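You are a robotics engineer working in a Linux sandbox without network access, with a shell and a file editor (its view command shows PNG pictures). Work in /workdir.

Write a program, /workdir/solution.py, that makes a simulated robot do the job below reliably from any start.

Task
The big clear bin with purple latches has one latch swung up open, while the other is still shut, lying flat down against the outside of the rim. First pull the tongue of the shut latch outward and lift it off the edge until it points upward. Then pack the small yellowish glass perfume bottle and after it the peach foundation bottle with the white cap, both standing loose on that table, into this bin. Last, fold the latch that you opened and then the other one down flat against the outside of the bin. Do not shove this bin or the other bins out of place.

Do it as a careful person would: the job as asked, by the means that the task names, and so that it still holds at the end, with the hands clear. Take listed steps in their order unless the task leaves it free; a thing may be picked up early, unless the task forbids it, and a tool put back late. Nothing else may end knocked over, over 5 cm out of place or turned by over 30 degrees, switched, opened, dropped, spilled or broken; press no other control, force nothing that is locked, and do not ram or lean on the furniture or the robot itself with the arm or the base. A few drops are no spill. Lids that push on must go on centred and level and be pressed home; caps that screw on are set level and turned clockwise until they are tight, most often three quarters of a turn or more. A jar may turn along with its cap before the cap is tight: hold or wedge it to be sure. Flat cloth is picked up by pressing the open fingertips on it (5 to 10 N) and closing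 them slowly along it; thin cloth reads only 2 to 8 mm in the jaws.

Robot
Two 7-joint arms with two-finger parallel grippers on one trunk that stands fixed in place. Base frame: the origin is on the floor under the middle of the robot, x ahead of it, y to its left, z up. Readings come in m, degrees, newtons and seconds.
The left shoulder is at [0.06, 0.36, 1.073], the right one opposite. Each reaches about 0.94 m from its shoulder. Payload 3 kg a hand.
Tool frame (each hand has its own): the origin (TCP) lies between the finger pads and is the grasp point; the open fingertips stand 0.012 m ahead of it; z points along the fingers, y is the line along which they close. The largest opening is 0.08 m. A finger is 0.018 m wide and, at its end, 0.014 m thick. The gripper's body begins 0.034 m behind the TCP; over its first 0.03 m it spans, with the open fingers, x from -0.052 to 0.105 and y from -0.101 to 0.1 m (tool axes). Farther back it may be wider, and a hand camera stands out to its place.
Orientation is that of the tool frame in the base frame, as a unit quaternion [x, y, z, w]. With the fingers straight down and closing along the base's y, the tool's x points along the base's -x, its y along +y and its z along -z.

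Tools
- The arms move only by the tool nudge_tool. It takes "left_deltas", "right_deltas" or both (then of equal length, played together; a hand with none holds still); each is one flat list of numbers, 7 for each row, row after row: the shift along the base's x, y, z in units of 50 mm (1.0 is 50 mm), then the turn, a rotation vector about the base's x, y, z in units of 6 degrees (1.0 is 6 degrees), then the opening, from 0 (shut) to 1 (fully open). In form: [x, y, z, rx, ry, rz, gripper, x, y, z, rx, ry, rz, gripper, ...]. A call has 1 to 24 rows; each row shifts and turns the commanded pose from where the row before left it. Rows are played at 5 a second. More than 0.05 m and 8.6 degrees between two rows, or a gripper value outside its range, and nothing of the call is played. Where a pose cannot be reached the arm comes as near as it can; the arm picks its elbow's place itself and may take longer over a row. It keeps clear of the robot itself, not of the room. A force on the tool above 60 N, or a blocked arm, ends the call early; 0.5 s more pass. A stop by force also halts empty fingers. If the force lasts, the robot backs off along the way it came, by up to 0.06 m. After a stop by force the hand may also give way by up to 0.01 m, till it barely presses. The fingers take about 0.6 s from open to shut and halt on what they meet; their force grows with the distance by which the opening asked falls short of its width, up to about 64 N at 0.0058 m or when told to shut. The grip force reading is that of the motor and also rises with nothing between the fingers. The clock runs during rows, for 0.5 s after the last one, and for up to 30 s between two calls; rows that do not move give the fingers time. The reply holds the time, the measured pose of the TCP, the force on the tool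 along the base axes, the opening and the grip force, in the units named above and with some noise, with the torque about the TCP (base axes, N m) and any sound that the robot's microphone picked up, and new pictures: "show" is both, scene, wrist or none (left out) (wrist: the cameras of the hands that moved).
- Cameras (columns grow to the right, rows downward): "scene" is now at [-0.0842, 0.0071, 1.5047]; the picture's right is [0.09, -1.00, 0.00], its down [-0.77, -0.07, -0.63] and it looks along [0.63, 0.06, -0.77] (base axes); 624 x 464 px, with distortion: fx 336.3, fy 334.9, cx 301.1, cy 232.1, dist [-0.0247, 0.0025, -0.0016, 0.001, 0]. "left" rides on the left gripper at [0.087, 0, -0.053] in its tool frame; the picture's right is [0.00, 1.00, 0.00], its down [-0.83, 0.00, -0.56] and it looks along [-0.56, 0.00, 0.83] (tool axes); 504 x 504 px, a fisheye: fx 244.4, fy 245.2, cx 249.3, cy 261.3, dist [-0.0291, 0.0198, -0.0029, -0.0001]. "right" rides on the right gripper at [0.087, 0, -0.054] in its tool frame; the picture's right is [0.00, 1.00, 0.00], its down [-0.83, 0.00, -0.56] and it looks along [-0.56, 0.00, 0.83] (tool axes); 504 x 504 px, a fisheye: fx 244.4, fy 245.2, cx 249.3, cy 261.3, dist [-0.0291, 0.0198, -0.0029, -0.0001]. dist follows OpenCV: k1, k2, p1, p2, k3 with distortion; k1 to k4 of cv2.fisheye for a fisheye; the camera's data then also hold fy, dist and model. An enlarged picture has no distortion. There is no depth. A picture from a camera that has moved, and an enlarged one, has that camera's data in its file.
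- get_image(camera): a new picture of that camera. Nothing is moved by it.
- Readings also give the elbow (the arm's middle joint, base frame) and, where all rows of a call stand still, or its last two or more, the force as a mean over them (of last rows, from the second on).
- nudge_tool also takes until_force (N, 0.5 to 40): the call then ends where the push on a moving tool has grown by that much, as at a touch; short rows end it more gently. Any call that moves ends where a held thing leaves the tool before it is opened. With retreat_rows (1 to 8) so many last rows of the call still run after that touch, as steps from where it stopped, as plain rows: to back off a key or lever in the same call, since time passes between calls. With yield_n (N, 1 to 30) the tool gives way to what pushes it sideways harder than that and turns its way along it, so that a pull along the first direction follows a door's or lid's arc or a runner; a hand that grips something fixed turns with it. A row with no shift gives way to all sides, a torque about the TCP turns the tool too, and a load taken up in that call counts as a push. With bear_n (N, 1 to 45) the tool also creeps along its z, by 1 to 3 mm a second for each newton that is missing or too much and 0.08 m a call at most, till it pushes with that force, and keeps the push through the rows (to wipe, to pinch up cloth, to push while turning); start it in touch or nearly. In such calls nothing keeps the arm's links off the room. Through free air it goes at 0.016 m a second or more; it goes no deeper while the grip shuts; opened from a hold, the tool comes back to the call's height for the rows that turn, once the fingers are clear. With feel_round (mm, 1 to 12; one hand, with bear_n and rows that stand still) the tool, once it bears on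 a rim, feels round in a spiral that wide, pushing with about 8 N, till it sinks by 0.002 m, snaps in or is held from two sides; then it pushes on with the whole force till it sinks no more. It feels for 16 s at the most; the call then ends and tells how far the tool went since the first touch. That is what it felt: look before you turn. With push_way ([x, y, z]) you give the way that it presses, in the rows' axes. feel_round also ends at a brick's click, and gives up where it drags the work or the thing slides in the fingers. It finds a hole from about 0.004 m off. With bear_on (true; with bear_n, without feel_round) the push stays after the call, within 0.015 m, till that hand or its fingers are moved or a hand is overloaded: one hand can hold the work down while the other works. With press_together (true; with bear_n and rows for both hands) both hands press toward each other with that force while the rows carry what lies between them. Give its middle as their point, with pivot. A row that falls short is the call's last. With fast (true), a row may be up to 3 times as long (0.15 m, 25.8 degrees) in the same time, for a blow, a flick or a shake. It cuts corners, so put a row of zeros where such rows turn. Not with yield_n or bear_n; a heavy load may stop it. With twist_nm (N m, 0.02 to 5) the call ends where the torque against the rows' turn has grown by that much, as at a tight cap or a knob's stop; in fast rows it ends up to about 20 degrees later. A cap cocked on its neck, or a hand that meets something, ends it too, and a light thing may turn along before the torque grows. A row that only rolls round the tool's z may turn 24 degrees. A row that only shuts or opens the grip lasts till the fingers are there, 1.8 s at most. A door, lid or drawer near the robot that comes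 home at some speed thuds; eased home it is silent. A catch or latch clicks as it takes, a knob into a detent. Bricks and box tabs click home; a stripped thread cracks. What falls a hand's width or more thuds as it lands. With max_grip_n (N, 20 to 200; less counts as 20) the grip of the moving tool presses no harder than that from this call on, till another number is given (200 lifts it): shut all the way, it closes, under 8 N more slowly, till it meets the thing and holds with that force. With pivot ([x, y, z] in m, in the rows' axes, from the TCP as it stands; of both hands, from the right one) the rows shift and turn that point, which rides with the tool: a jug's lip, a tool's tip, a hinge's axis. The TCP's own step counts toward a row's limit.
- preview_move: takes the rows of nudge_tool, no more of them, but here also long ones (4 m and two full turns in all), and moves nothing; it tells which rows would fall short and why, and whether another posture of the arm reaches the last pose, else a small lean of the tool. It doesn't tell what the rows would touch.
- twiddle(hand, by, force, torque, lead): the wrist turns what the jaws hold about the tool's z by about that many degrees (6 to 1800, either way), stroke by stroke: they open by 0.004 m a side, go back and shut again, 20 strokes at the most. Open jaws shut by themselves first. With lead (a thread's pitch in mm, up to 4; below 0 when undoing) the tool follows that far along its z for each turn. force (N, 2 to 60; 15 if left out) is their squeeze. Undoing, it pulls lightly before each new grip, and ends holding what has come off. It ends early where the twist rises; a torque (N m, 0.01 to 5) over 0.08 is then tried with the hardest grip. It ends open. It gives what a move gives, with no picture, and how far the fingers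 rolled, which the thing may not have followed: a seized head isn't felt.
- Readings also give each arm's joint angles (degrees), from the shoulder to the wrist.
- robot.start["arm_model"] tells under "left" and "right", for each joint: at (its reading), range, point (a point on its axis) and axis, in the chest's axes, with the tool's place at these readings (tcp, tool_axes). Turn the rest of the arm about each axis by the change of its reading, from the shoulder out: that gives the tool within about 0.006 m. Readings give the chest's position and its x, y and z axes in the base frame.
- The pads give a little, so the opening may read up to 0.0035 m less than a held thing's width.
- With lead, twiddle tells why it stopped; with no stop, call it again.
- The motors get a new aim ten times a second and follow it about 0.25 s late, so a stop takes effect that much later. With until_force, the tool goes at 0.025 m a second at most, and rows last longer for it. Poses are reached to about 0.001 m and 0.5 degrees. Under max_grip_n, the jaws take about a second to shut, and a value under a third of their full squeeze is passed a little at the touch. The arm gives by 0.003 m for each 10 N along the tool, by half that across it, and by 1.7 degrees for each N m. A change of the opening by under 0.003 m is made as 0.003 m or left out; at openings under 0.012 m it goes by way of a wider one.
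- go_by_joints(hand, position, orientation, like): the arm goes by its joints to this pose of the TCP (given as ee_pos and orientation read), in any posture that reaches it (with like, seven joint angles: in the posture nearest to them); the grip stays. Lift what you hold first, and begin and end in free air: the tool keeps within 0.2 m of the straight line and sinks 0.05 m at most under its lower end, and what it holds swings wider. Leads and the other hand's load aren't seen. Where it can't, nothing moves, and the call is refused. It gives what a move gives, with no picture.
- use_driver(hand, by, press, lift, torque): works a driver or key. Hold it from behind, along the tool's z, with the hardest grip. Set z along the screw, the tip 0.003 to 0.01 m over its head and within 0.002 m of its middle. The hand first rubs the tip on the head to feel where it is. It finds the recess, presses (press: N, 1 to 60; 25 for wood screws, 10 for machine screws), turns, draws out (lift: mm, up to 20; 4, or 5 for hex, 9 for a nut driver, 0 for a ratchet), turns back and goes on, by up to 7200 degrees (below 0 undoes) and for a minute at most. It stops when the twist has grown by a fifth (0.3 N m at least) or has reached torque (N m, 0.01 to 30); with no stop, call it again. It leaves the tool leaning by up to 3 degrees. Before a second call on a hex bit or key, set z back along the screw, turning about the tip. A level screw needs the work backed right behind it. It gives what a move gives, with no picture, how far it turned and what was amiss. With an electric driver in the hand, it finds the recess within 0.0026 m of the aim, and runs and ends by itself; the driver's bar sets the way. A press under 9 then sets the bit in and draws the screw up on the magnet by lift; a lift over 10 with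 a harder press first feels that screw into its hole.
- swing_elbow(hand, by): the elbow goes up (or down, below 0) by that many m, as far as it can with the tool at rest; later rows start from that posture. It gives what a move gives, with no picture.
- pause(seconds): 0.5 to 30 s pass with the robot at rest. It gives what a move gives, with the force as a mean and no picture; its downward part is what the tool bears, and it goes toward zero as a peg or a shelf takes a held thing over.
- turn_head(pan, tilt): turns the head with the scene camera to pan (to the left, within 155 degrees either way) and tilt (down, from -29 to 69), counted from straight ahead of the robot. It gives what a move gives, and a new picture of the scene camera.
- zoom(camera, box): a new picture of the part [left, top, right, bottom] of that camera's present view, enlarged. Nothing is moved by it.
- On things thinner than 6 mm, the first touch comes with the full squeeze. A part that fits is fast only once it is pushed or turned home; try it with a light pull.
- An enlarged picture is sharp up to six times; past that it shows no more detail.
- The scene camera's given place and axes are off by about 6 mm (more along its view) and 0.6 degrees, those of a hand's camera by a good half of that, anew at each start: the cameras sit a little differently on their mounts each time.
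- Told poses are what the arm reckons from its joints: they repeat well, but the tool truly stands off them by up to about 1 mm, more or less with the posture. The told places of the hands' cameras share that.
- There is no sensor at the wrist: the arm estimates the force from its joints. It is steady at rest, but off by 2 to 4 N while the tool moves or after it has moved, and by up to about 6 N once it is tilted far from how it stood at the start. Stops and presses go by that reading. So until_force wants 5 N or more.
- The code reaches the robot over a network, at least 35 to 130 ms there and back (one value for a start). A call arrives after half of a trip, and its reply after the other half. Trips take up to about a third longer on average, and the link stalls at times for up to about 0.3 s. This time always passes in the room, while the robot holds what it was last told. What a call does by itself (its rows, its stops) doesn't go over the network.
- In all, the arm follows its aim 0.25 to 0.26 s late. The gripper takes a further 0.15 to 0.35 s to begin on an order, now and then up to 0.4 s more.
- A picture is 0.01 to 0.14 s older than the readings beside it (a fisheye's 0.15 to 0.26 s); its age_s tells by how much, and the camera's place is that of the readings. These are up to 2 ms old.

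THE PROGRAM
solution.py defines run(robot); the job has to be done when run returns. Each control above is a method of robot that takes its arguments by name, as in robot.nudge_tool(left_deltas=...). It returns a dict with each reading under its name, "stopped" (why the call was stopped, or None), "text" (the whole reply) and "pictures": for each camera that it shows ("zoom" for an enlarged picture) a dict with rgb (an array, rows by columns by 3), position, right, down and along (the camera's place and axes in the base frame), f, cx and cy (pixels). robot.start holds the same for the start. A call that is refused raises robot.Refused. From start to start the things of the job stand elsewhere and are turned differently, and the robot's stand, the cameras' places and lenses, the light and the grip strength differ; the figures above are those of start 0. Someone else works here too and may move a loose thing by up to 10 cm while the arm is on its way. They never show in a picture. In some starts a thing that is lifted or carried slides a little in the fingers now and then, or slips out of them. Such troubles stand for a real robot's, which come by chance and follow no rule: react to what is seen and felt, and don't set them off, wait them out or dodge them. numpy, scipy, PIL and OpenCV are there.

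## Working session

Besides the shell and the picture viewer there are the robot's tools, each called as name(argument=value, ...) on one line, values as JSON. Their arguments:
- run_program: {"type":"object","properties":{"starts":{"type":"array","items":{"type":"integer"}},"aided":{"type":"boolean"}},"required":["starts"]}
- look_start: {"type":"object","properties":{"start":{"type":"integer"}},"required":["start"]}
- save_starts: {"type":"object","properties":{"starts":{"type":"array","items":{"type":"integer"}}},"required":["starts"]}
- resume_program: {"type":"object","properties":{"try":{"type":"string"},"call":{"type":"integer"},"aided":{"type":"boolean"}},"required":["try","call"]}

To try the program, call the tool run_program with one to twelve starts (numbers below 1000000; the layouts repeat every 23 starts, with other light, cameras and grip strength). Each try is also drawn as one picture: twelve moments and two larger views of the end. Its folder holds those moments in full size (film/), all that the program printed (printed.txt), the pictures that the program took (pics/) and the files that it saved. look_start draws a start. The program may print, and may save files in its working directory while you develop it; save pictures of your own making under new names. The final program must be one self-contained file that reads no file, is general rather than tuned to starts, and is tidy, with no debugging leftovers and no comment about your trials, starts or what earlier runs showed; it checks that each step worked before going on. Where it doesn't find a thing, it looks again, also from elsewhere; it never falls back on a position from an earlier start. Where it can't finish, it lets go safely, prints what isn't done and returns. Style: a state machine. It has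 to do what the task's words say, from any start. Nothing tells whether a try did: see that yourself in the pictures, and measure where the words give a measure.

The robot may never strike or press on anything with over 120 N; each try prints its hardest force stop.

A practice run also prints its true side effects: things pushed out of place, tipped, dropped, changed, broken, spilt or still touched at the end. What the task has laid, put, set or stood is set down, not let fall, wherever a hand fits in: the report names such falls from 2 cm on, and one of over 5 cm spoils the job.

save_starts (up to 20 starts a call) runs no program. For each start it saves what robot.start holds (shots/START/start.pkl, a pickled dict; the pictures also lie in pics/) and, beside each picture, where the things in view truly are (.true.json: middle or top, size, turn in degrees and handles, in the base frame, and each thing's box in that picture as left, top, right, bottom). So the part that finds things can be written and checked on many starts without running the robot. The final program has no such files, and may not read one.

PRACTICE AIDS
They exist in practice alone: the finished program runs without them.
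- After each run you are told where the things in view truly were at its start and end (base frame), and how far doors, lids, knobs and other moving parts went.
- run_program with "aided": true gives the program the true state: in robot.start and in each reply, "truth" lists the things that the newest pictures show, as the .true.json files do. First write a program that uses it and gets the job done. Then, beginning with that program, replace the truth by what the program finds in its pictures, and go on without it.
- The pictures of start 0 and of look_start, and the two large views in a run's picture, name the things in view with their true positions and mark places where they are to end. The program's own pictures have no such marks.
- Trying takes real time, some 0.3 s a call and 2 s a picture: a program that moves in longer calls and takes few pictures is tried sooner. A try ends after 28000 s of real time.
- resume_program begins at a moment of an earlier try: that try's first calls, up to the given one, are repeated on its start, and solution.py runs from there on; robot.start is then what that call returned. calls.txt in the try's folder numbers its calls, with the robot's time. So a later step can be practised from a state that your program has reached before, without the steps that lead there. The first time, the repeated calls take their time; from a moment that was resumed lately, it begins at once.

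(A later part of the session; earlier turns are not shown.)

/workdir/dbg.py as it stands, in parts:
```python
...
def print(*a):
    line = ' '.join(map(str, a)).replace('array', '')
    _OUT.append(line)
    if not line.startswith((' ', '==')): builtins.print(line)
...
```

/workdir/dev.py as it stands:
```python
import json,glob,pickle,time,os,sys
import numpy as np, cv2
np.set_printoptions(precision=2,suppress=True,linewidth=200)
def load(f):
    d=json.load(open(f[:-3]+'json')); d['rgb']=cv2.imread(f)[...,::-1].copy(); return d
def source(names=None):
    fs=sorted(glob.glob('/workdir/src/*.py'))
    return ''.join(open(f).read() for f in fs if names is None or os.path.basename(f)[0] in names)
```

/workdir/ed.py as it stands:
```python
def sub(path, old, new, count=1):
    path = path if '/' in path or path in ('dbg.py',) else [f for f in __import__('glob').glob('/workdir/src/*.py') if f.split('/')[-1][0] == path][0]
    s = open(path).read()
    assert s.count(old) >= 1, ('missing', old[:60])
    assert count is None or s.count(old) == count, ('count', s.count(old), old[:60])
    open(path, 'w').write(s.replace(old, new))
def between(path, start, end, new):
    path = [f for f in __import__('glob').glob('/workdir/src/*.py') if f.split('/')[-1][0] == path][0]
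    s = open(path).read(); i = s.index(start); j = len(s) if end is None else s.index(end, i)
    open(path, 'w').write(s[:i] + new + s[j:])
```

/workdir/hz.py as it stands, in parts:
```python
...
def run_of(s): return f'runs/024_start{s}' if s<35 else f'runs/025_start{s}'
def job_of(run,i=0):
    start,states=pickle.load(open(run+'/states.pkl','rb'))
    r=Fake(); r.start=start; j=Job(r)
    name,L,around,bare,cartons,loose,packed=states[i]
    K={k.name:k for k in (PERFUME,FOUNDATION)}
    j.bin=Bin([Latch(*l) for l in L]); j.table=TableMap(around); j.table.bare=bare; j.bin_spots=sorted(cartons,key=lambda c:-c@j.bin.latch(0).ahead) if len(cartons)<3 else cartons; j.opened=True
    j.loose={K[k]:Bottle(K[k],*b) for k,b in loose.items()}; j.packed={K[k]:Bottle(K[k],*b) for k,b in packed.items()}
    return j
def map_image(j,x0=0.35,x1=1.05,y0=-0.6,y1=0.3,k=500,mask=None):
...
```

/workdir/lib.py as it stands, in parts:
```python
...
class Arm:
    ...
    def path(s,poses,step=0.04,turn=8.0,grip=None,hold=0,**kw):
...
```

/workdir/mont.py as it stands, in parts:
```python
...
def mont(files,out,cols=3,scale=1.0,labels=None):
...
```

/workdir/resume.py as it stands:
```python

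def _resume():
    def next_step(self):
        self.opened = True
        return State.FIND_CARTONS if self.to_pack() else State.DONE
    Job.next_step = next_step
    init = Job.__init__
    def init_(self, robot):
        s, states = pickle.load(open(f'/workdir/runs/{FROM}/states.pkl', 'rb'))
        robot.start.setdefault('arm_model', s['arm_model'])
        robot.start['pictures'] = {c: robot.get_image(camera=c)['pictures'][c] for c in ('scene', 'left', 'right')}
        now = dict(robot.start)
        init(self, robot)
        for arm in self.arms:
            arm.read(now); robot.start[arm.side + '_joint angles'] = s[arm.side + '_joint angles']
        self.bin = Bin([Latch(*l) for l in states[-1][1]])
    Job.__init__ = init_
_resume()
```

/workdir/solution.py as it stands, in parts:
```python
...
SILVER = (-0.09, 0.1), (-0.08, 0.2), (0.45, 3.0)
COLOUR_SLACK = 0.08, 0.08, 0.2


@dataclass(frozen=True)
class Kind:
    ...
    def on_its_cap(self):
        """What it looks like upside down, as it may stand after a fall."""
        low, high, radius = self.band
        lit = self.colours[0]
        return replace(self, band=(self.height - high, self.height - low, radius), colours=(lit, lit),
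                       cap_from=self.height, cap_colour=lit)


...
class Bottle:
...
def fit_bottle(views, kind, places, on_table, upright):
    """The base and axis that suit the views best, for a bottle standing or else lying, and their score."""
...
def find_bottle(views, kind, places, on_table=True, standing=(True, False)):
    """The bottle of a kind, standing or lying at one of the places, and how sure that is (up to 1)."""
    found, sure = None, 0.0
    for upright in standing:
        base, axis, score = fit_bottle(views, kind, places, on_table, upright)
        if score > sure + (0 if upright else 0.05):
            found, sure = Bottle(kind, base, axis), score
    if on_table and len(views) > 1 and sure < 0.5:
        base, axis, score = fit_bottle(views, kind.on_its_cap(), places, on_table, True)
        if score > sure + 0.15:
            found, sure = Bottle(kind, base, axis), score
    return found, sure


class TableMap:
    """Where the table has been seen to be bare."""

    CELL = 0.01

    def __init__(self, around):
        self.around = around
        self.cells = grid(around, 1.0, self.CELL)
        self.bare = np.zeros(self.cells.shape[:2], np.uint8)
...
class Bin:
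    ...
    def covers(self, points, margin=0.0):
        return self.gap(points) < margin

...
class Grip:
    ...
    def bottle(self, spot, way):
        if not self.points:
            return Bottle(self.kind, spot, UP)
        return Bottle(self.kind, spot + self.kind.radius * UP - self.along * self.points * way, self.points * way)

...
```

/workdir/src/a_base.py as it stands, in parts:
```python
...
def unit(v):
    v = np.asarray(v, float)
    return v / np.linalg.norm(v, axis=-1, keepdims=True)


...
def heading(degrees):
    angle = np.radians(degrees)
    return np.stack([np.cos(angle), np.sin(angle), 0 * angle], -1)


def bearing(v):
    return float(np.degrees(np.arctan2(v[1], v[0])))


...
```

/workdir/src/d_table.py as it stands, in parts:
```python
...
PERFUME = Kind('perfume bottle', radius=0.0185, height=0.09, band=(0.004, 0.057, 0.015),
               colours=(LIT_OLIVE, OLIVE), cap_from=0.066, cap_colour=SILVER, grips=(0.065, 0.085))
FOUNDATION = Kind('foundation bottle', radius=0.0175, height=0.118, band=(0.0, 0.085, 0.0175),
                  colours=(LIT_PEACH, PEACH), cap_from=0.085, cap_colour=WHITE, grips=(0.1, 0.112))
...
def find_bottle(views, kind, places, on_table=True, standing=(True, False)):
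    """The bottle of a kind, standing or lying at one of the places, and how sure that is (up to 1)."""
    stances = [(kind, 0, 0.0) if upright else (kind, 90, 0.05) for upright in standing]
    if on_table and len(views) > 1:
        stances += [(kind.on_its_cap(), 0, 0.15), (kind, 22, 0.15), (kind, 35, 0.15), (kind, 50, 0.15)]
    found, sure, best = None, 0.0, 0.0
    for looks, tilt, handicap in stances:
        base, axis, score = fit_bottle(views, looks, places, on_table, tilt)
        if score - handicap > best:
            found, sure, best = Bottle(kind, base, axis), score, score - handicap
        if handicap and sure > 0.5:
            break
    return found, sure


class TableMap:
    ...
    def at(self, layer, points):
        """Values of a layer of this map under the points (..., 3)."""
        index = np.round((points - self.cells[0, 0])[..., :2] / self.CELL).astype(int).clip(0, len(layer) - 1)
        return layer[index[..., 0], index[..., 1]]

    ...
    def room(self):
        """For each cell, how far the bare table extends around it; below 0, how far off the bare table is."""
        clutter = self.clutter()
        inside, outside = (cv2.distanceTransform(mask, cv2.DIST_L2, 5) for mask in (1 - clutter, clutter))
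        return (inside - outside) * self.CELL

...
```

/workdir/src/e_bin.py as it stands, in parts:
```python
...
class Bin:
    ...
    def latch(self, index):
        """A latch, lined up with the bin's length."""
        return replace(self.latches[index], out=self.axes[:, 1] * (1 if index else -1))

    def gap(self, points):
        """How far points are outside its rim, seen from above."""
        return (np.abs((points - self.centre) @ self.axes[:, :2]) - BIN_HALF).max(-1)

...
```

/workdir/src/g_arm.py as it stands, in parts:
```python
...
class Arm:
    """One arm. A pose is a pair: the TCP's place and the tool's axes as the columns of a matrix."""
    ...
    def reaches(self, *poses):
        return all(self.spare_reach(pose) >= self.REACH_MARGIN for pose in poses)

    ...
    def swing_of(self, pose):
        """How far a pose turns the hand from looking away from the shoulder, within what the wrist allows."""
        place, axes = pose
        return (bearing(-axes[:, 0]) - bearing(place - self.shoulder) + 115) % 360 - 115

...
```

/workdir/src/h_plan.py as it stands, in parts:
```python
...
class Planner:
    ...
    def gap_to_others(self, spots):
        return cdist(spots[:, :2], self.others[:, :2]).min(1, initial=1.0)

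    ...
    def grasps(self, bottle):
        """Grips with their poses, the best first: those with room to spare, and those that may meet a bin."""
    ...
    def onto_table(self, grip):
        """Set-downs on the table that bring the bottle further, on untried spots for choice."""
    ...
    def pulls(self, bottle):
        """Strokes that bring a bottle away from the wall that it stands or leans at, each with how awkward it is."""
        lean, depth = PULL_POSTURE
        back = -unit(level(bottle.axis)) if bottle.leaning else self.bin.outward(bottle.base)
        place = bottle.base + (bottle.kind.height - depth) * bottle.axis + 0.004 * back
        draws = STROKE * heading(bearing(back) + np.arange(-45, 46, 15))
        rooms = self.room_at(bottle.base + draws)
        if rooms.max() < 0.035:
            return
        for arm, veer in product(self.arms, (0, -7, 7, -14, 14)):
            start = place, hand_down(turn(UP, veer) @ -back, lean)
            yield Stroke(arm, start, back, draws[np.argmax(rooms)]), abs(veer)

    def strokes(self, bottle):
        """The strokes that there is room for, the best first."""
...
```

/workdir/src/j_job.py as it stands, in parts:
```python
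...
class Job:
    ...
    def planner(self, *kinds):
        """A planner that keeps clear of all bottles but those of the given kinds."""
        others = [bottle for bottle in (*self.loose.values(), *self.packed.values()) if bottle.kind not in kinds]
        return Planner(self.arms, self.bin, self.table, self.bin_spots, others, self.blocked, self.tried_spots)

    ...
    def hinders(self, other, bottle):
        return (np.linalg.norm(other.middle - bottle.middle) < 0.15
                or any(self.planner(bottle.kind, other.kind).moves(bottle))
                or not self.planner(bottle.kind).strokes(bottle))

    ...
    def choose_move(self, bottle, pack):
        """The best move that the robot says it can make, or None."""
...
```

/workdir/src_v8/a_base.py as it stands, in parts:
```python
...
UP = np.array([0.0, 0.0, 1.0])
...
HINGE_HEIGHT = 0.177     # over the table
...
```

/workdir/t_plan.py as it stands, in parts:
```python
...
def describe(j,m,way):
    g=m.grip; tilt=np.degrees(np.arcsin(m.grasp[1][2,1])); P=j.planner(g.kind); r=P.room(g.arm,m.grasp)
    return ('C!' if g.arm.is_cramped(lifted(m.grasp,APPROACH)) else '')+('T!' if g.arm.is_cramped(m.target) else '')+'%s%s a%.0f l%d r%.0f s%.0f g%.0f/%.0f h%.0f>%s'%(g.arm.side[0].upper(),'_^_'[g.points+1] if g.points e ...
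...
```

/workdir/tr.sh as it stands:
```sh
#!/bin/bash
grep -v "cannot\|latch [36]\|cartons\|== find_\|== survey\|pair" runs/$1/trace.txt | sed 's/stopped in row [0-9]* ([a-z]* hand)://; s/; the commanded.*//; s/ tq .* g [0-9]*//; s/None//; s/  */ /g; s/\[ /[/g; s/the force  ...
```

```bash
cd /workdir && export OMP_NUM_THREADS=1 && python3 - <<'E'
from ed import *
between('d','''    stances = [(kind, 0, 0.0)''','''class TableMap''','''    found, sure = None, 0.0
    for upright in standing:
        base, axis, score = fit_bottle(views, kind, places, on_table, 0 if upright else 90)
        if score > sure + (0 if upright else 0.05):
            found, sure = Bottle(kind, base, axis), score
    if on_table and len(views) > 1 and sure < 0.5:
        for looks, tilt in ((kind.on_its_cap(), 0), (kind, 22), (kind, 35), (kind, 50)):
            base, axis, score = fit_bottle(views, looks, places, on_table, tilt)
            if score - ODD_STANCE > sure:
                found, sure = Bottle(kind, base, axis), score - ODD_STANCE
    return found, sure


''')
sub('d','''COLOUR_SLACK = 0.08, 0.08, 0.2
''','''COLOUR_SLACK = 0.08, 0.08, 0.2
ODD_STANCE = 0.15        # comes off the score of a bottle that leans or stands on its cap
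''')
sub('d','''The bottle of a kind, standing or lying at one of the places, and how sure''','''The bottle of a kind at one of the places, and how sure''')
sub('h','''        if rooms.max() < 0.035:
''','''        if rooms.max() < 0.035 or not (bottle.leaning or self.bin.covers(bottle.base, 0.05)):
''')
E
cat src/*.py > solution.py; python3 lint.py; cat hz.py | head -40; time python3 t_plan.py
```

```text
1784 lines
from dev import *
from mont import mont
exec(source())
class Fake:
    Refused=type('Refused',(Exception,),{})
    def preview_move(self,**k): return {'text':''}
def run_of(s): return f'runs/024_start{s}' if s<35 else f'runs/025_start{s}'
def job_of(run,i=0):
    start,states=pickle.load(open(run+'/states.pkl','rb'))
    r=Fake(); r.start=start; j=Job(r)
    name,L,around,bare,cartons,loose,packed=states[i]
    K={k.name:k for k in (PERFUME,FOUNDATION)}
    j.bin=Bin([Latch(*l) for l in L]); j.table=TableMap(around); j.table.bare=bare; j.bin_spots=sorted(cartons,key=lambda c:-c@j.bin.latch(0).ahead) if len(cartons)<3 else cartons; j.opened=True
    j.loose={K[k]:Bottle(K[k],*b) for k,b in loose.items()}; j.packed={K[k]:Bottle(K[k],*b) for k,b in packed.items()}
    return j
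def map_image(j,x0=0.35,x1=1.05,y0=-0.6,y1=0.3,k=500,mask=None):
    xs=np.arange(x1,x0,-1/k); ys=np.arange(y1,y0,-1/k)
    c=j.table.cells[0,0]; I=np.clip(np.round((xs-c[0])/j.table.CELL).astype(int),0,len(j.table.bare)-1); J=np.clip(np.round((ys-c[1])/j.table.CELL).astype(int),0,len(j.table.bare)-1)
    col=np.zeros(j.table.bare.shape+(3,),np.uint8); col[:]=(0,160,160); col[j.table.bare>0]=(70,70,70); col[(j.table.clutter() if mask is None else mask)>0]=(60,60,200)
    im=np.ascontiguousarray(col[I][:,J])
    px=lambda p:(int((y1-p[1])*k),int((x1-p[0])*k))
    for b in list(j.loose.values())+list(j.packed.values()): cv2.line(im,px(b.base),px(b.base+b.axis*b.kind.height),(0,255,0) if b.kind is PERFUME else (200,200,255),int(0.036*k))
    cv2.polylines(im,[np.array([px(j.bin.centre+j.bin.axes[:,:2]@(BIN_HALF*s)) for s in [(1,1),(1,-1),(-1,-1),(-1,1)]])],True,(255,255,0),1)
    return im,px
if __name__=='__main__':
    S=list(map(int,sys.argv[1:]))
    mont([map_image(job_of(run_of(s),1))[0] for s in S],'v/a.png',3,1.0,S)
0 1.2s R a65 l12 r0 s0 g30/30 h320>bin0 | R a100 l0 r0 s0 g17/30 h340>bin1
1 1.7s L a65 l24 r0 s105 g16/30 h300>bin0 | L a100 l24 r0 s0 g30/30 h320>bin1
2 1.5s R a65 l0 r12 s-45 g30/1 h300>bin0 | C!R a100 l0 r0 s0 g30/24 h340>bin1
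3 1.8s L a65 l12 r-0 s30 g30/20 h320>bin0 | R a100 l0 r0 s0 g30/30 h149>173 | L a100 l0 r0 s0 g30/19 h340>bin1
4 1.7s L a65 l12 r-0 s0 g30/30 h320>bin0 | R a100 l0 r0 s-45 g30/24 h149>151 | L a100 l0 r0 s0 g30/30 h340>bin1
5 2.0s R a65 l12 r0 s-75 g17/13 h120>150 | L a65 l0 r0 s15 g28/30 h320>bin0 | R a100 l12 r0 s0 g30/30 h149>150 | L a100 l0 r0 s0 g30/30 h340>bin1
6 1.5s L a65 l12 r-0 s0 g30/30 h320>bin0 | L a100 l0 r0 s0 g30/30 h340>bin1
7 1.7s L a65 l0 r0 s0 g30/30 h320>bin0 | L a100 l24 r-0 s0 g30/30 h340>bin1
8 2.1s R a65 l0 r0 s0 g30/30 h120>119 | L a65 l0 r0 s0 g20/30 h320>bin0 | L a100 l12 r-0 s0 g24/30 h340>bin1
9 2.0s R a65 l40 r0 s-60 g15/18 h240>114 | L a65 l0 r0 s75 g14/30 h320>bin0 | L a100 l0 r0 s0 g30/30 h340>bin1
10 1.5s L a65 l24 r0 s0 g14/30 h320>bin0 | R a100 l0 r0 s0 g30/30 h150>154 | L a100 l0 r0 s0 g30/30 h340>bin1
11 1.9s R a65 l0 r0 s-30 g30/15 h120>177 | L a65 l0 r0 s0 g30/30 h320>bin0 | L a100 l24 r-0 s30 g30/30 h340>bin1
12 2.5s R a65 l0 r0 s0 g30/30 h120>96 | L a65 l0 r0 s105 g14/30 h320>bin0 | R a100 l12 r-0 s-30 g30/14 h150>96 | L a100 l0 r0 s90 g27/30 h340>bin1
13 1.5s L a65 l0 r0 s105 g14/30 h320>bin0 | L a100 l0 r0 s0 g30/30 h340>bin1
14 2.6s R a65 l40 r0 s0 g30/13 h240>132 | L a65 l0 r0 s30 g23/30 h320>bin0 | R a100 l0 r0 s0 g30/30 h150>152 | L a100 l0 r0 s0 g30/30 h340>bin1
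15 2.5s R a65 l0 r0 s0 g30/30 h120>110 | L a65 l0 r0 s90 g13/30 h320>bin0 | R a100 l0 r0 s-45 g30/13 h150>110 | L a100 l0 r0 s90 g18/30 h340>bin1
16 1.8s R a65 l0 r0 s-15 g21/30 h120>152 | L a65 l0 r0 s15 g22/30 h320>bin0 | L a100 l0 r0 s0 g30/30 h340>bin1
17 4.7s L_ a25 l20 r0 s68 g18/30 h100>228 | R a65 l45 r-0 s192 g30/30 h107>153 | L a65 l0 r0 s0 g16/30 h320>bin0 | R a100 l0 r0 s0 g30/20 h150>153 | L a100 l0 r0 s0 g30/30 h340>bin1
18 2.0s R a85 l0 r0 s0 g30/-11 h260>152 | L a65 l0 r0 s15 g28/30 h320>bin0 | L a100 l24 r0 s0 g30/30 h340>bin1
19 2.3s R a65 l0 r0 s0 g30/30 h120>125 | L a65 l0 r0 s0 g15/30 h320>bin0 | R a100 l12 r0 s0 g30/16 h150>142 | L a100 l0 r0 s0 g30/30 h340>bin1
20 2.5s R a65 l24 r0 s-90 g22/6 h240>73 | L a65 l0 r0 s120 g14/30 h320>bin0 | R a100 l0 r0 s0 g30/30 h150>73 | L a100 l0 r0 s120 g19/30 h340>bin1
21 2.1s R a65 l0 r0 s-60 g24/11 h120>146 | L a65 l0 r0 s15 g20/30 h300>bin0 | L a100 l24 r0 s0 g30/30 h340>bin1
22 1.6s L a65 l12 r-0 s0 g16/30 h320>bin0 | R a100 l0 r0 s0 g30/18 h150>151 | L a100 l0 r0 s0 g30/30 h340>bin1
real	0m24.228s
user	0m46.581s
sys	0m0.111s
```

```bash
cd /workdir && export OMP_NUM_THREADS=1 && time timeout 550 python3 t_cap.py
```

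```text
39
0.45 0.65 was 0.2 err 1 tilt 35 36 foun 3 062_start2320
0.44 0.67 was 0.23 err 1 tilt 35 36 foun 3 062_start2320
0.37 0.65 was 0.28 err 1 tilt 35 36 foun 4 062_start2320
0.36 0.64 was 0.28 err 1 tilt 35 36 foun 4 062_start2320
0.28 0.61 was 0.34 err 2 tilt 35 36 foun 3 062_start2320
0.27 0.6 was 0.33 err 1 tilt 35 36 foun 3 062_start2320
0.18 0.37 was 0.19 err 9 tilt 0 180 perf 3 055_start2302
0.17 0.33 was 0.16 err 61 tilt 90 36 foun 3 062_start2320
0.09 0.35 was 0.26 err 9 tilt 0 180 perf 3 055_start2302
real	0m32.936s
user	0m49.922s
sys	0m3.817s
```

```bash
cd /workdir && export OMP_NUM_THREADS=1 && sed -i 's/^ODD_STANCE = 0.15 /ODD_STANCE = 0.12 /' src/d_table.py && cat > t_mc2.py <<'E'
from t_plan import *
def swing_ok(self,poses):
    return self.reaches(*poses) and all(-112<self.swing_of(p)<215 for p in poses)
Arm.can_follow=swing_ok
def play2(j,k):
    out=[]
    for _ in range(10):
        b=j.loose[k]; m=j.choose_move(b,True)
        for o in list(j.loose.values()):
            if m is None and o.kind is not k and j.hinders(o,b):
                m=j.choose_move(o,False)
                if m: out.append('OTHER')
        if m is None:
            S=j.planner(k).strokes(b)
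            if not S: return False,out+['FAIL']
            s=S[0]
            if b.standing:
                out.append('PULL'); j.loose[k]=Bottle(k,b.base+s.draw,UP); continue
            al=(s.start[0]-b.middle)@b.axis; be=-(s.start[0]-b.middle)@s.back
            out.append('RAKE%s b%.0f a%.0f g%.0f'%(s.arm.side[0],be*1000,al*1000,1000*j.planner(k).room(s.arm,s.entry)[1]))
            d=0.06 if be>0.01 else 0.015
            if abs(al)<0.01: j.loose[k]=Bottle(k,b.base+d*s.back,b.axis)
            else:
                ax=unit(b.axis+np.sign(al)*s.back*d/0.07); j.loose[k]=Bottle(k,b.middle+0.4*d*s.back-ax*k.height/2,ax)
            continue
        out.append(describe(j,m,[m.grasp,m.grasp]))
        if j.bin.covers(m.result.middle): return True,out
        j.loose[m.grip.kind]=m.result; j.tried_spots.append(m.result.middle)
    return False,out+['LOOP']
def setup(i,mode,far):
    rng=np.random.default_rng(i); s=23+i%23
    j=job_of(run_of(s),1 if s<35 and s!=28 else 0); k=PERFUME if mode!='wall' else (PERFUME,FOUNDATION)[i//23%2]
    j.loose={FOUNDATION:j.loose[FOUNDATION]} if k is PERFUME else {}
    P=j.planner(k); L=j.bin.latch(0)
    while True:
        mid=L.at(rng.uniform(-0.01 if mode=='wall' else 0,far),-HINGE_HEIGHT)+rng.uniform(-0.16,0.2)*L.ahead; ax=heading(rng.uniform(0,360))
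        if mode!='lie':
            b=Bottle(k,mid,UP); pts=mid[None]
        else:
            b=Bottle(k,mid+k.radius*UP-ax*k.height/2,ax); pts=np.array([b.base,b.middle,b.base+ax*k.height])
        near=j.bin.gap(pts)<0.05
        if (j.bin.gap(pts)>(0.02 if mode=='stand' else -0.005)).all() and (j.table.at(j.table.room(),pts+0.04*near[:,None]*L.out)>(0.035 if b.standing else 0.01)).all() and P.gap_to_others(pts).min()>0.02: break
    j.loose[k]=b
    return j,k,mid,ax,L,s
def one(i):
    j,k,mid,ax,L,s=setup(i,sys.argv[1],float(sys.argv[2]))
    t=time.time(); ok,out=play2(j,k)
    return ok,len(out),'%d L%d %s out %.0f ahead %.0f ang %.0f xy %s %.0fs '%(i,s-23,k.name[:4],1000*(mid-L.hinge)@L.out,1000*(mid-L.hinge)@L.ahead,bearing(ax)-bearing(L.ahead),np.round(mid[:2],2),time.time()-t)+' | '.join(out),time.time()-t
if __name__=='__main__':
    with mp.Pool(2) as P: R=P.map(one,range(int(sys.argv[3])),1)
    print(sum(r[0] for r in R),len(R),Counter(r[1] for r in R),'rakes',sum('RAKE' in r[2] for r in R),'other',sum('OTHER' in r[2] for r in R),'max time %.0f'%max(r[3] for r in R)); print('\n'.join(r[2][:260] for r in R if not r[0]))
    open('/tmp/mc.txt','w').write('\n'.join(r[2] for r in R))
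E
time timeout 560 python3 t_mc2.py lie 0.22 92
```

```text
88 92 Counter({3: 38, 4: 17, 2: 15, 5: 11, 6: 4, 7: 3, 1: 2, 9: 1, 8: 1}) rakes 28 other 19 max time 72
1 L1 perf out 113 ahead 182 ang 48 xy [ 0.91 -0.03] 3s FAIL
28 L5 perf out 187 ahead 159 ang -89 xy [ 0.9  -0.05] 3s OTHER | R a100 l12 r0 s0 g30/30 h99>370 | OTHER | R a100 l0 r0 s0 g30/16 h99>429 | FAIL
44 L21 perf out 27 ahead -67 ang 150 xy [0.57 0.09] 7s RAKEl b33 a0 g30 | FAIL
58 L12 perf out 68 ahead 157 ang 91 xy [ 0.91 -0.08] 2s FAIL
real	3m31.462s
user	6m43.399s
sys	0m0.161s
```

```bash
cd /workdir && export OMP_NUM_THREADS=1 && grep OTHER /tmp/mc.txt | cut -c1-330 | sed 's/ r-\?0//g; s/ g30\/30//g' ; cat > /tmp/t44.py <<'E'
import sys; sys.path.insert(0,'/workdir')
from t_mc2 import *
j,k,mid,ax,L,s=setup(44,'lie',0.22)
im0=map_image(j)[0]
print(play2(j,k)); print(j.loose)
mont([im0,map_image(j)[0]],'v/a.png',2,1.0,[0,1])
E
python3 /tmp/t44.py
```

```text
5 L5 perf out 220 ahead 75 ang 80 xy [ 0.82 -0.09] 6s OTHER | R a100 l12 s0 h99>588 | R_ a25 l20 s41 g30/1 h21>186 | L a65 l45 s209 h20>151 | L a65 l0 s15 g24/30 h64>bin0
8 L8 perf out 96 ahead -26 ang 22 xy [0.71 0.02] 4s OTHER | R a100 l0 s0 h100>340 | R_ a25 l20 s34 g11/30 h21>167 | L a65 l45 s210 g27/30 h20>142 | L a65 l0 s-30 g19/30 h65>bin0
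11 L11 perf out 28 ahead 20 ang -140 xy [0.73 0.  ] 2s OTHER | R a100 l0 s0 g30/19 h101>355 | RAKEr b33 a0 g18 | R a65 l45 s193 g16/30 h19>135 | L a65 l0 s0 g16/30 h66>bin0
20 L20 perf out 62 ahead 6 ang 48 xy [ 0.69 -0.1 ] 11s OTHER | R a100 l0 s0 h100>411 | R_ a25 l20 s47 g10/30 h20>185 | R a65 l45 s148 h20>73 | L a65 l0 s120 g14/30 h65>bin0
28 L5 perf out 187 ahead 159 ang -89 xy [ 0.9  -0.05] 3s OTHER | R a100 l12 s0 h99>370 | OTHER | R a100 l0 s0 g30/16 h99>429 | FAIL
32 L9 perf out 35 ahead 46 ang 140 xy [0.72 0.07] 9s RAKEl b33 a-35 g3 | OTHER | R a100 l0 s0 h100>393 | R_ a25 l20 s64 g18/3 h21>230 | L a65 l45 s212 h21>191 | L a65 l0 s0 h65>bin0
34 L11 perf out 143 ahead 14 ang -72 xy [ 0.72 -0.11] 2s OTHER | R a100 l0 s0 g30/19 h101>355 | R_ a65 l0 s-95 g27/20 h19>153 | R a65 l45 s150 g23/30 h21>135 | L a65 l0 s0 g16/30 h66>bin0
43 L20 perf out 99 ahead 184 ang -35 xy [ 0.86 -0.15] 7s RAKEr b3 a-0 g15 | RAKEr b18 a-0 g15 | OTHER | R a100 l0 s0 h100>490 | R_ a45 l20 s-25 g23/30 h20>150 | R a65 l45 s149 g8/30 h20>73 | L a65 l0 s120 g14/30 h65>bin0
54 L8 perf out 49 ahead 27 ang 12 xy [0.75 0.08] 7s OTHER | R a100 l0 s0 h100>340 | RAKEl b33 a-0 g8 | RAKEr b33 a-0 g8 | R_ a45 l20 s5 g19/21 h21>175 | L a65 l45 s209 g27/30 h20>129 | L a65 l0 s-45 g24/30 h65>bin0
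55 L9 perf out 183 ahead 153 ang 83 xy [ 0.82 -0.08] 3s RAKEr b33 a0 g14 | OTHER | R a100 l0 s0 h100>413 | R_ a25 l20 s32 g30/4 h21>230 | L a65 l45 s212 h21>149 | L a65 l0 s15 g22/30 h65>bin0
57 L11 perf out 151 ahead 9 ang -54 xy [ 0.71 -0.12] 2s OTHER | R a100 l0 s0 g30/19 h101>355 | R_ a65 l0 s-76 g13/18 h19>153 | R a65 l45 s150 g23/30 h21>135 | L a65 l0 s0 g16/30 h66>bin0
59 L13 perf out 129 ahead 137 ang 37 xy [ 0.84 -0.02] 17s OTHER | L a100 l0 s0 h100>209 | OTHER | R a100 l0 s0 h100>330 | R_ a25 l20 s-6 g30/4 h20>146 | L a65 l45 s212 g26/30 h20>153 | L a65 l0 s15 g17/30 h65>bin0
65 L19 perf out 50 ahead 179 ang -138 xy [ 0.81 -0.  ] 1s OTHER | R a100 l12 s0 g30/16 h100>360 | R a65 l45 s214 g19/12 h20>142 | L a65 l0 s15 g19/30 h65>bin0
66 L20 perf out 137 ahead 10 ang -50 xy [ 0.69 -0.18] 3s OTHER | R a100 l0 s0 h100>510 | R_ a45 l-20 s-71 h20>248 | R a65 l45 s149 h20>73 | L a65 l0 s120 g14/30 h65>bin0
75 L6 perf out 47 ahead -105 ang -118 xy [0.6 0. ] 2s OTHER | L a100 l0 s0 h100>216 | L a65 l45 s-110 g15/30 h20>117 | L a65 l0 s-15 g14/30 h65>bin0
77 L8 perf out 173 ahead 38 ang 71 xy [ 0.79 -0.04] 3s OTHER | R a100 l0 s0 h100>334 | R_ a45 l20 s39 g30/1 h21>175 | L a65 l45 s209 g27/30 h20>129 | L a65 l0 s-45 g24/30 h65>bin0
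78 L9 perf out 184 ahead -26 ang -151 xy [ 0.64 -0.07] 1s OTHER | R a100 l0 s0 h100>387 | R a65 l45 s178 h21>169 | L a65 l0 s0 g24/30 h65>bin0
80 L11 perf out 140 ahead 119 ang -88 xy [ 0.82 -0.12] 2s OTHER | R a100 l0 s0 g30/19 h101>355 | RAKEr b33 a-0 g16 | R_ a45 l20 s44 g30/1 h19>151 | R a65 l45 s180 h21>135 | L a65 l0 s0 g16/30 h66>bin0
82 L13 perf out 219 ahead 148 ang 73 xy [ 0.86 -0.11] 21s RAKEr b33 a-35 g4 | OTHER | L a100 l0 s0 h100>227 | OTHER | R a100 l0 s0 h100>567 | R_ a25 l20 s-5 g30/12 h20>165 | L a65 l45 s212 h20>153 | L a65 l0 s15 g17/30 h65>bin0
(False, ['RAKEl b33 a0 g30', 'FAIL'])
{Kind(name='foundation bottle', radius=0.0175, height=0.118, band=(0.0, 0.085, 0.0175), colours=(((0.14, 0.44), (-0.25, -0.01), (0.6, 1.55)), ((0.17, 0.42), (-0.25, -0.01), (0.2, 1.3))), cap_from=0.085, cap_colour=((-0.14, 0.08), (-0.07, 0.22), (0.9, 3.0)), grips=(0.1, 0.112)): Bottle(kind=Kind(name='foundation bottle', radius=0.0175, height=0.118, band=(0.0, 0.085, 0.0175), colours=(((0.14, 0.44), (-0.25, -0.01), (0.6, 1.55)), ((0.17, 0.42), (-0.25, -0.01), (0.2, 1.3))), cap_from=0.085, cap_colour=((-0.14, 0.08), (-0.07, 0.22), (0.9, 3.0)), grips=(0.1, 0.112)), base=array([ 0.54, -0.32,  0.75]), axis=array([0., 0., 1.])), Kind(name='perfume bottle', radius=0.0185, height=0.09, band=(0.004, 0.057, 0.015), colours=(((-0.03, 0.18), (-0.6, -0.22), (0.5, 1.45)), ((-0.03, 0.18), (-0.6, -0.25), (0.0, 0.85))), cap_from=0.066, cap_colour=((-0.09, 0.1), (-0.08, 0.2), (0.45, 3.0)), grips=(0.065, 0.085)): Bottle(kind=Kind(name='perfume bottle', radius=0.0185, height=0.09, band=(0.004, 0.057, 0.015), colours=(((-0.03, 0.18), (-0.6, -0.22), (0.5, 1.45)), ((-0.03, 0.18), (-0.6, -0.25), (0.0, 0.85))), cap_from=0.066, cap_colour=((-0.09, 0.1), (-0.08, 0.2), (0.45, 3.0)), grips=(0.065, 0.085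)), base=array([0.57, 0.02, 0.77]), axis=array([-0.83,  0.56,  0.  ]))}
```

View /workdir/v/a.png

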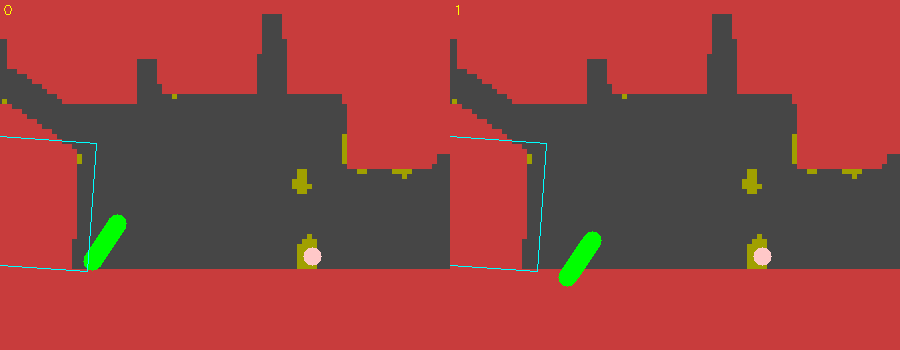

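```bash
cd /workdir && export OMP_NUM_THREADS=1 && grep " L21 " /tmp/mc.txt; cat >> /tmp/t44.py <<'E'
P=j.planner(k); b=j.loose[k]
clear,doubt=P.grasps(b); print(len(clear),len(doubt), len(P.strokes(b)))
for g,p in clear[:40]: print(g.arm.side,g.along,g.lean,g.points,round(g.arm.swing_of(p)),len(P.onto_table(g)), [round(g.arm.swing_of(t)) for t,_ in P.onto_table(g)])
E
python3 /tmp/t44.py | tail -n +3
```

```text
21 L21 perf out 172 ahead 58 ang -101 xy [ 0.68 -0.06] 1s R_ a45 l0 r0 s50 g30/30 h21>225 | R a65 l45 r-0 s165 g30/30 h20>146 | L a65 l0 r0 s15 g20/30 h65>bin0
44 L21 perf out 27 ahead -67 ang 150 xy [0.57 0.09] 7s RAKEl b33 a0 g30 | FAIL
67 L21 perf out 65 ahead 55 ang 159 xy [0.68 0.04] 2s RAKEl b33 a-0 g30 | L a65 l45 r0 s212 g7/30 h21>146 | L a65 l0 r0 s15 g20/30 h65>bin0
90 L21 perf out 82 ahead 85 ang -169 xy [0.71 0.03] 1s R a65 l45 r0 s181 g10/30 h21>146 | L a65 l0 r0 s15 g20/30 h65>bin0
1 0 0
right 0.025 -45 -1 -98 0 []
```

```bash
cd /workdir && bash tr.sh 062_start2320 | grep -n "==\|STOOD\|PICK\|PULL" | sed -n '1,14p;95,140p' | cut -c1-90 | paste -sd' ' | cut -c1-2500; awk 'NR<3' runs/062_start2320/calls.txt | cut -c1-150; wc -l runs/062_start2320/calls.txt
```

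```text
1:== pull_tongue t=76 3:== lift_tongue t=118 6:== pick t=171 12:== set_aside t=203 19: STOOD at -0.071 20:== pick t=268 26:== set_aside t=299 29:== pick t=321 35:== stow t=358 40:== pick t=422 47:== set_aside t=464 50:== pick t=477 57:== set_aside t=516 60:== pick t=529 439:== set_aside t=2804 442:== pick t=2820 448:== set_aside t=2857 451:== pick t=2877 458:== stow t=2922 461:== check_packed t=2946 467:== pick t=2981 473:== set_aside t=3009 477:== pick t=3032 480:PICK: the foundation bottle is not where it was seen 482:== pick t=3073 485:PICK: the foundation bottle is not where it was seen
1 3.3 s nudge_tool
2 3.4 s preview_move
2189 runs/062_start2320/calls.txt
```

```bash
cd /workdir && bash tr.sh 062_start2320 | sed -n '29,46p;461,482p'; awk '($2>356 && $2<385)||($2>3006 && $2<3030)' runs/062_start2320/calls.txt | paste -sd' '; bash tr.sh 062_start2302 | tail -32
```

```text
== pick t=321
 find perf 3 (1, ([0.662, -0.11 , 0.79 ])) 0.85 [([0., 1., -0.])]
 left True [0.662 -0.112 0.86 ] to [0.662 -0.11 0.86 ] lean 0 w 60.0 [1.9 -1.7 -1.1] 
 find perf 1 (1, ([0.662, -0.11 , 0.79 ])) 0.64 [([0., 1., -0.])]
 left True [0.662 -0.111 0.811] to [0.662 -0.11 0.81 ] lean 0 w 60.0 [1.9 -0.6 0.4] 
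 left True [0.662 -0.111 0.81 ] to [0.662 -0.11 0.81 ] lean 0 w 35.0 [1.9 -1. 0.3] 
== stow t=358
 left False [0.662 -0.111 0.927] to [0.732 0.201 1.065] lean 2 w 29.1 [0.7 -1.7 -0.1] the held thing left the tool
STOW: the perfume bottle is not in the fingers
 find perf 3 (0, ([0.71 , -0.125, 0.764])) 0.67 [([4., 2., 2.])]
 find foun 3 (1, ([0.708, -0.252, 0.804])) 0.71 [([-0., 1., 0.])]
== pick t=422
 find perf 3 (0, ([0.706, -0.126, 0.763])) 0.64 [([0., 1., 1.])]
 find foun 3 (1, ([0.708, -0.252, 0.804])) 0.73 [([-0., 1., -0.])]
 right True [0.708 -0.252 0.895] to [0.708 -0.252 0.895] lean 0 w 59.1 [3. 0. -1.1] 
 find foun 1 (1, ([0.706, -0.252, 0.804])) 0.66 [([-2., 1., -0.])]
 right True [0.708 -0.252 0.846] to [0.708 -0.252 0.845] lean 0 w 59.1 [1. -0.1 0.6] 
 right True [0.708 -0.252 0.846] to [0.708 -0.252 0.845] lean 0 w 33.4 [0.8 0. 0.8] 
== check_packed t=2946
 find perf 3 (1, ([0.736, 0.198, 0.842])) 0.56 [([1., -1., -0.])]
 find perf 3 (0, ([0.775, 0.194, 0.768])) 0.27 [([40., -5., -74.])]
 find perf 3 (1, ([0.747, 0.196, 0.825])) 0.37 [([12., -3., -17.])]
 find perf 3 (1, ([0.722, 0.204, 0.865])) 0.30 [([-13., 5., 23.])]
 find foun 3 (1, ([0.668, -0.11 , 0.804])) 0.77 [([0., 1., 0.])]
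== pick t=2981
 find foun 3 (1, ([0.668, -0.111, 0.804])) 0.78 [([-0., 0., -0.])]
 right True [0.668 -0.111 0.895] to [0.668 -0.111 0.895] lean 0 w 59.1 [0.5 3. 0.1] 
 find foun 1 (1, ([0.667, -0.112, 0.804])) 0.75 [([-1., -1., -0.])]
 right True [0.668 -0.11 0.845] to [0.668 -0.111 0.845] lean 0 w 59.1 [1.6 -0.1 0.7] 
 right True [0.668 -0.11 0.846] to [0.668 -0.111 0.845] lean 0 w 33.4 [1.3 0.4 0.7] 
== set_aside t=3009
 right False [0.668 -0.112 0.896] to [0.668 -0.112 0.895] lean 0 w 27.6 [-0.2 0.1 1.1] the held thing left the tool
SET_ASIDE: the foundation bottle is not in the fingers
 find foun 3 (0, ([0.704, -0.056, 0.763])) 0.33 [([30., 15., -40.])]
== pick t=3032
 find foun 3 (0, ([0.685, -0.049, 0.762])) 0.20 [([11., 22., -41.])]
 find foun 4 (0, ([0.674, -0.068, 0.762])) 0.28 [([0., 3., -41.])]
PICK: the foundation bottle is not where it was seen
 find foun 3 (0, ([0.704, -0.055, 0.763])) 0.34 [([30., 16., -40.])]
== pick t=3073
242 356.8 s nudge_tool 243 358.4 s nudge_tool 244 359.8 s nudge_tool 245 361.1 s nudge_tool 246 362.7 s nudge_tool 247 364.5 s nudge_tool 248 365.7 s nudge_tool 249 371.1 s nudge_tool 250 371.9 s nudge_tool 251 372.1 s preview_move 252 372.9 s nudge_tool 253 378.3 s nudge_tool 254 378.4 s get_image 255 378.5 s preview_move 256 379.9 s nudge_tool 257 381.1 s nudge_tool 258 381.3 s get_image 259 381.4 s preview_move 260 382.8 s nudge_tool 261 384.0 s nudge_tool 262 384.1 s get_image 1802 3007.1 s nudge_tool 1803 3008.7 s nudge_tool 1804 3010.3 s nudge_tool 1805 3011.5 s nudge_tool 1806 3013.1 s nudge_tool 1807 3015.1 s nudge_tool 1808 3016.3 s nudge_tool 1809 3021.1 s nudge_tool 1810 3021.3 s preview_move 1811 3022.1 s nudge_tool 1812 3026.1 s nudge_tool 1813 3026.2 s get_image 1814 3026.3 s preview_move 1815 3027.7 s nudge_tool 1816 3028.9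 s nudge_tool 1817 3029.1 s get_image 1818 3029.2 s preview_move
 find foun 3 (1, ([0.671, -0.279, 0.816])) 0.13 [([458., -67., 790.])]
 find foun 3 (1, ([0.666, -0.278, 0.846])) 0.13 [([453., -66., 820.])]
 find foun 3 (1, ([0.653, -0.277, 0.886])) 0.10 [([440., -65., 860.])]
SURVEY_TABLE: the foundation bottle is nowhere in view
 elbow [0.1562, -0.1759, 1.3251] [-0.0781, -0.3318, 1.3679] [-21.9, -39.2, -17.9, 130.5, -11.1, 87.4, -35.3] 
 find foun 3 (1, ([-0.074, -1.034, 0.811])) 0.07 [([-287., -822., 785.])]
 find foun 3 (1, ([-0.252, -1.182, 0.811])) 0.07 [([-465., -970., 785.])]
 find foun 3 (1, ([0.752, -0.537, 0.811])) 0.08 [([539., -325., 785.])]
 find foun 3 (0, ([0.682, -0.223, 0.818])) 0.14 [([469., -11., 792.])]
 find foun 3 (0, ([0.699, -0.233, 0.774])) 0.15 [([486., -21., 748.])]
 find foun 3 (0, ([0.688, -0.225, 0.804])) 0.15 [([475., -13., 778.])]
 find foun 3 (1, ([0.666, -0.238, 0.886])) 0.05 [([453., -26., 860.])]
 find foun 3 (1, ([0.663, -0.274, 0.86 ])) 0.11 [([450., -62., 834.])]
 find foun 3 (1, ([0.674, -0.275, 0.816])) 0.12 [([461., -63., 790.])]
 find foun 3 (1, ([0.667, -0.275, 0.846])) 0.11 [([454., -63., 820.])]
 find foun 3 (1, ([0.655, -0.276, 0.886])) 0.10 [([442., -64., 860.])]
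SURVEY_TABLE: the foundation bottle is nowhere in view
 elbow [0.144, -0.1792, 1.331] [-0.0778, -0.3309, 1.3669] [-22.1, -39.2, -17.8, 130.7, -11.2, 87.2, -35.4] 
 find foun 3 (1, ([-0.073, -1.03 , 0.811])) 0.08 [([-286., -818., 785.])]
 find foun 3 (1, ([-0.066, -1.003, 0.811])) 0.06 [([-279., -791., 785.])]
 find foun 3 (0, ([0.776, -0.736, 0.769])) 0.12 [([563., -524., 743.])]
 find foun 3 (0, ([0.67 , -0.236, 0.818])) 0.14 [([457., -24., 792.])]
 find foun 3 (0, ([0.69 , -0.238, 0.774])) 0.14 [([477., -26., 748.])]
 find foun 3 (0, ([0.686, -0.23 , 0.804])) 0.14 [([473., -18., 778.])]
 find foun 3 (0, ([0.672, -0.217, 0.844])) 0.10 [([459., -5., 818.])]
 find foun 3 (1, ([0.663, -0.275, 0.86 ])) 0.10 [([450., -63., 834.])]
 find foun 3 (1, ([0.674, -0.275, 0.816])) 0.13 [([461., -63., 790.])]
 find foun 3 (1, ([0.667, -0.276, 0.846])) 0.11 [([454., -64., 820.])]
 find foun 3 (1, ([0.655, -0.277, 0.886])) 0.10 [([442., -65., 860.])]
SURVEY_TABLE: the foundation bottle is nowhere in view
 elbow [0.1471, -0.1779, 1.33] [-0.0781, -0.332, 1.367] [-22.0, -39.2, -17.9, 130.7, -11.2, 87.2, -35.5] 
Not done: pack the foundation bottle; fold the latch that was shut; fold the other latch.
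```

```bash
cd /workdir && sed 's/        self.bin = Bin(\[Latch(\*l) for l in states\[-1\]\[1\]\])/&\n        if PACKED: self.packed = {PERFUME: Bottle(PERFUME, *states[-1][6][PERFUME.name])}/' resume.py > resume3.py && (cat src/*.py dbg.py; echo "FROM='062_start2320'; PACKED=True"; cat resume3.py) > solution.py; tail -5 solution.py
```

```text
            arm.read(now); robot.start[arm.side + '_joint angles'] = s[arm.side + '_joint angles']
        self.bin = Bin([Latch(*l) for l in states[-1][1]])
        if PACKED: self.packed = {PERFUME: Bottle(PERFUME, *states[-1][6][PERFUME.name])}
    Job.__init__ = init_
_resume()
```

resume_program(try="062_start2320", call=1809, aided=true)

```text
start 2320: the program ran to its end; ended at 3342 s after 215 calls; force stops 0; side effects: l6 stick was pushed out of place; l6 stick was pushed out of place; l6 stick was pushed out of place; picture: runs/063_start2320/film.png
truly, at the start (base frame, m): purple bin latch middle [0.685, -0.041, 0.913], turned to 0.0 degrees (shut 0.0, open 180.0); slim perfume bottle middle [0.779, -0.357, 0.79], turned -145.0 degrees; brow kit bin middle [0.7, 0.147, 0.835], turned -4.0 degrees; peach foundation bottle middle [0.708, -0.253, 0.804], turned 55.0 degrees; purple bin latch middle [0.715, 0.334, 0.93], turned to 180.0 degrees (shut 0.0, open 180.0); cream brow kit middle [0.665, 0.214, 0.791], turned 103.0 degrees; mascara bag middle [0.652, 0.233, 0.767], turned 86.0 degrees; cream brow kit middle [0.735, 0.198, 0.791], turned 107.0 degrees; mascara bag middle [0.641, 0.067, 0.803], turned 82.0 degrees; navy brow kit middle [0.724, 0.05, 0.827], turned 104.0 degrees
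truly, at the end (base frame, m): purple bin latch middle [0.687, -0.038, 0.93], turned to 180.0 degrees (shut 0.0, open 180.0); slim perfume bottle middle [0.735, 0.199, 0.842], turned 94.0 degrees; brow kit bin middle [0.701, 0.149, 0.835], turned -4.0 degrees; peach foundation bottle middle [0.664, 0.218, 0.856], turned 1.0 degrees; purple bin latch middle [0.715, 0.337, 0.93], turned to 180.0 degrees (shut 0.0, open 180.0); wand concealer bag middle [0.47, 0.791, 0.895], turned -2.0 degrees; wand concealer bag middle [0.427, 0.691, 0.84], turned 163.0 degrees; lip balm bag middle [0.289, 0.643, 0.792], turned 180.0 degrees; wand concealer bag middle [0.443, 0.815, 0.861], turned 174.0 degrees; wand concealer bag middle [0.291, 0.717, 0.797], turned -89.0 degrees; wand concealer bag middle [0.33, 0.726, 0.8], turned -51.0 degrees; lip balm bag middle [0.221, 0.658, 0.794], turned -51.0 degrees; wand concealer bag middle [0.589, 0.707, 0.902], turned -25.0 degrees
truly, parts that move: purple bin latch turns from 0 (shut) to 180 (open) degrees: 0 at the start, 0 to 0 on the way, 0 at the end; purple bin latch turns from 0 (shut) to 180 (open) degrees: 180 at the start, 180 to 180 on the way, 180 at the end; purple bin latch turns from 0 (shut) to 180 (open) degrees: 0 at the start, 0 to 0 on the way, 0 at the end; purple bin latch turns from 0 (shut) to 180 (open) degrees: 180 at the start, 180 to 180 on the way, 180 at the end; purple bin latch turns from 0 (shut) to 180 (open) degrees: 0.4 at the start, 0.4 to 0.4 on the way, 0.4 at the end; purple bin latch turns from 0 (shut) to 180 (open) degrees: 180 at the start, 180 to 180 on the way, 180 at the end; purple bin latch turns from 0 (shut) to 180 (open) degrees: 22.6 at the start, 22.6 to 123.7 on the way, 123.7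 at the end; purple bin latch turns from 0 (shut) to 180 (open) degrees: 180 at the start, 180 to 180 on the way, 180 at the end
SET_ASIDE: the foundation bottle is not in the fingers
Done.
```

```bash
cd /workdir && bash tr.sh 063_start2320; cat runs/063_start2320/printed.txt | head; ls runs/063_start2320 runs/062_start2320
```

```text
 find foun 3 (1, ([0.674, -0.072, 0.804])) 0.65 [([0., -1., 1.])]
== pick t=3092
 find foun 3 (1, ([0.673, -0.072, 0.804])) 0.69 [([-1., -1., 1.])]
== pull_out t=3105
 right True [0.671 -0.092 0.861] to [0.671 -0.092 0.861] lean 50 w 61.7 [0.9 -0.5 0.5] 
 right True [0.674 -0.057 0.831] to [0.674 -0.057 0.831] lean 50 w 61.7 [3.1 0.7 0. ] 
 right True [0.674 -0.057 0.831] to [0.674 -0.057 0.831] lean 50 w 33.6 [3. 0.8 0. ] 
 find foun 3 (0, ([0.723, -0.089, 0.763])) 0.69 [([2., 2., 1.])]
== pick t=3144
 find foun 3 (0, ([0.723, -0.089, 0.763])) 0.73 [([2., 2., 1.])]
 right True [0.719 -0.122 0.815] to [0.719 -0.123 0.815] lean 20 w 61.6 [1.8 -0.1 1.5] 
 find foun 1 (0, ([0.721, -0.091, 0.763])) 0.68 [([0., 0., 1.])]
 right True [0.719 -0.123 0.765] to [0.719 -0.123 0.765] lean 20 w 61.6 [2.4 0.5 -0.5] 
 right True [0.719 -0.123 0.765] to [0.719 -0.123 0.765] lean 20 w 33.4 [1.3 0.9 1.5] 
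== set_aside t=3178
 right False [0.711 -0.19 1.025] to [0.71 -0.19 1.025] lean 20 w 21.7 [2.3 1.6 0.5] the held thing left the tool
SET_ASIDE: the foundation bottle is not in the fingers
 elbow [-0.132, -0.556, 1.2511] [-0.1282, -0.431, 1.33] [7.1, -49.2, -35.0, 129.4, -25.9, 93.7, -19.5] 
 find foun 3 (0, ([0.758, -0.197, 0.763])) 0.78 [([1., 1., 1.])]
== pick t=3213
 find foun 3 (0, ([0.757, -0.198, 0.763])) 0.83 [([0., 0., 1.])]
 right True [0.718 -0.19 0.815] to [0.717 -0.188 0.815] lean 45 w 61.7 [0.9 2.2 0.6] 
 find foun 1 (0, ([0.757, -0.199, 0.763])) 0.82 [([-0., -1., 1.])]
 right True [0.718 -0.189 0.765] to [0.717 -0.188 0.765] lean 45 w 61.7 [0.9 2.2 2. ] 
 right True [0.718 -0.189 0.765] to [0.717 -0.188 0.765] lean 45 w 33.4 [0.9 1.8 1.7] 
== set_aside t=3246
 right False [0.671 -0.11 0.845] to [0.67 -0.11 0.825] lean 45 w 33.4 [1.5 1.6 1.7] touch
 right False [0.67 -0.11 0.845] to [0.67 -0.11 0.825] lean 45 w 33.4 [-0.3 2. 2.2] touch
== pick t=3265
 find foun 3 (1, ([0.672, -0.107, 0.804])) 0.75 [([-0., 0., 0.])]
 left True [0.672 -0.106 0.895] to [0.672 -0.107 0.895] lean 0 w 59.9 [2.9 -0.9 -1.8] 
 find foun 1 (1, ([0.673, -0.108, 0.804])) 0.73 [([1., -1., 0.])]
 left True [0.672 -0.106 0.846] to [0.672 -0.107 0.845] lean 0 w 59.9 [2. 0.2 -2.2] 
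 left True [0.672 -0.106 0.846] to [0.672 -0.107 0.845] lean 0 w 35.7 [1.5 0.9 -2. ] 
== stow t=3302
 left False [0.665 0.217 0.898] to [0.665 0.217 0.877] lean 0 w 35.7 [2.5 -1.8 -2.9] touch
 left False [0.666 0.217 0.897] to [0.665 0.217 0.877] lean 0 w 35.7 [1.8 -1.8 -2.9] touch
== check_packed t=3326
 find foun 3 (1, ([0.663, 0.216, 0.856])) 0.55 [([-1., -2., 0.])]
 find foun 3 (1, ([0.702, 0.178, 0.809])) 0.10 [([38., -40., -47.])]
 find foun 3 (1, ([0.664, 0.214, 0.839])) 0.31 [([0., -4., -17.])]
 find foun 3 (1, ([0.665, 0.214, 0.879])) 0.19 [([1., -4., 23.])]
Done.
SET_ASIDE: the foundation bottle is not in the fingers
Done.
runs/062_start2320:
calls.txt
film
film.png
log.pkl
pics
printed.txt
solution.py
states.pkl
trace.txt

runs/063_start2320:
calls.txt
film
film.png
log.pkl
pics
printed.txt
solution.py
states.pkl
trace.txt
```

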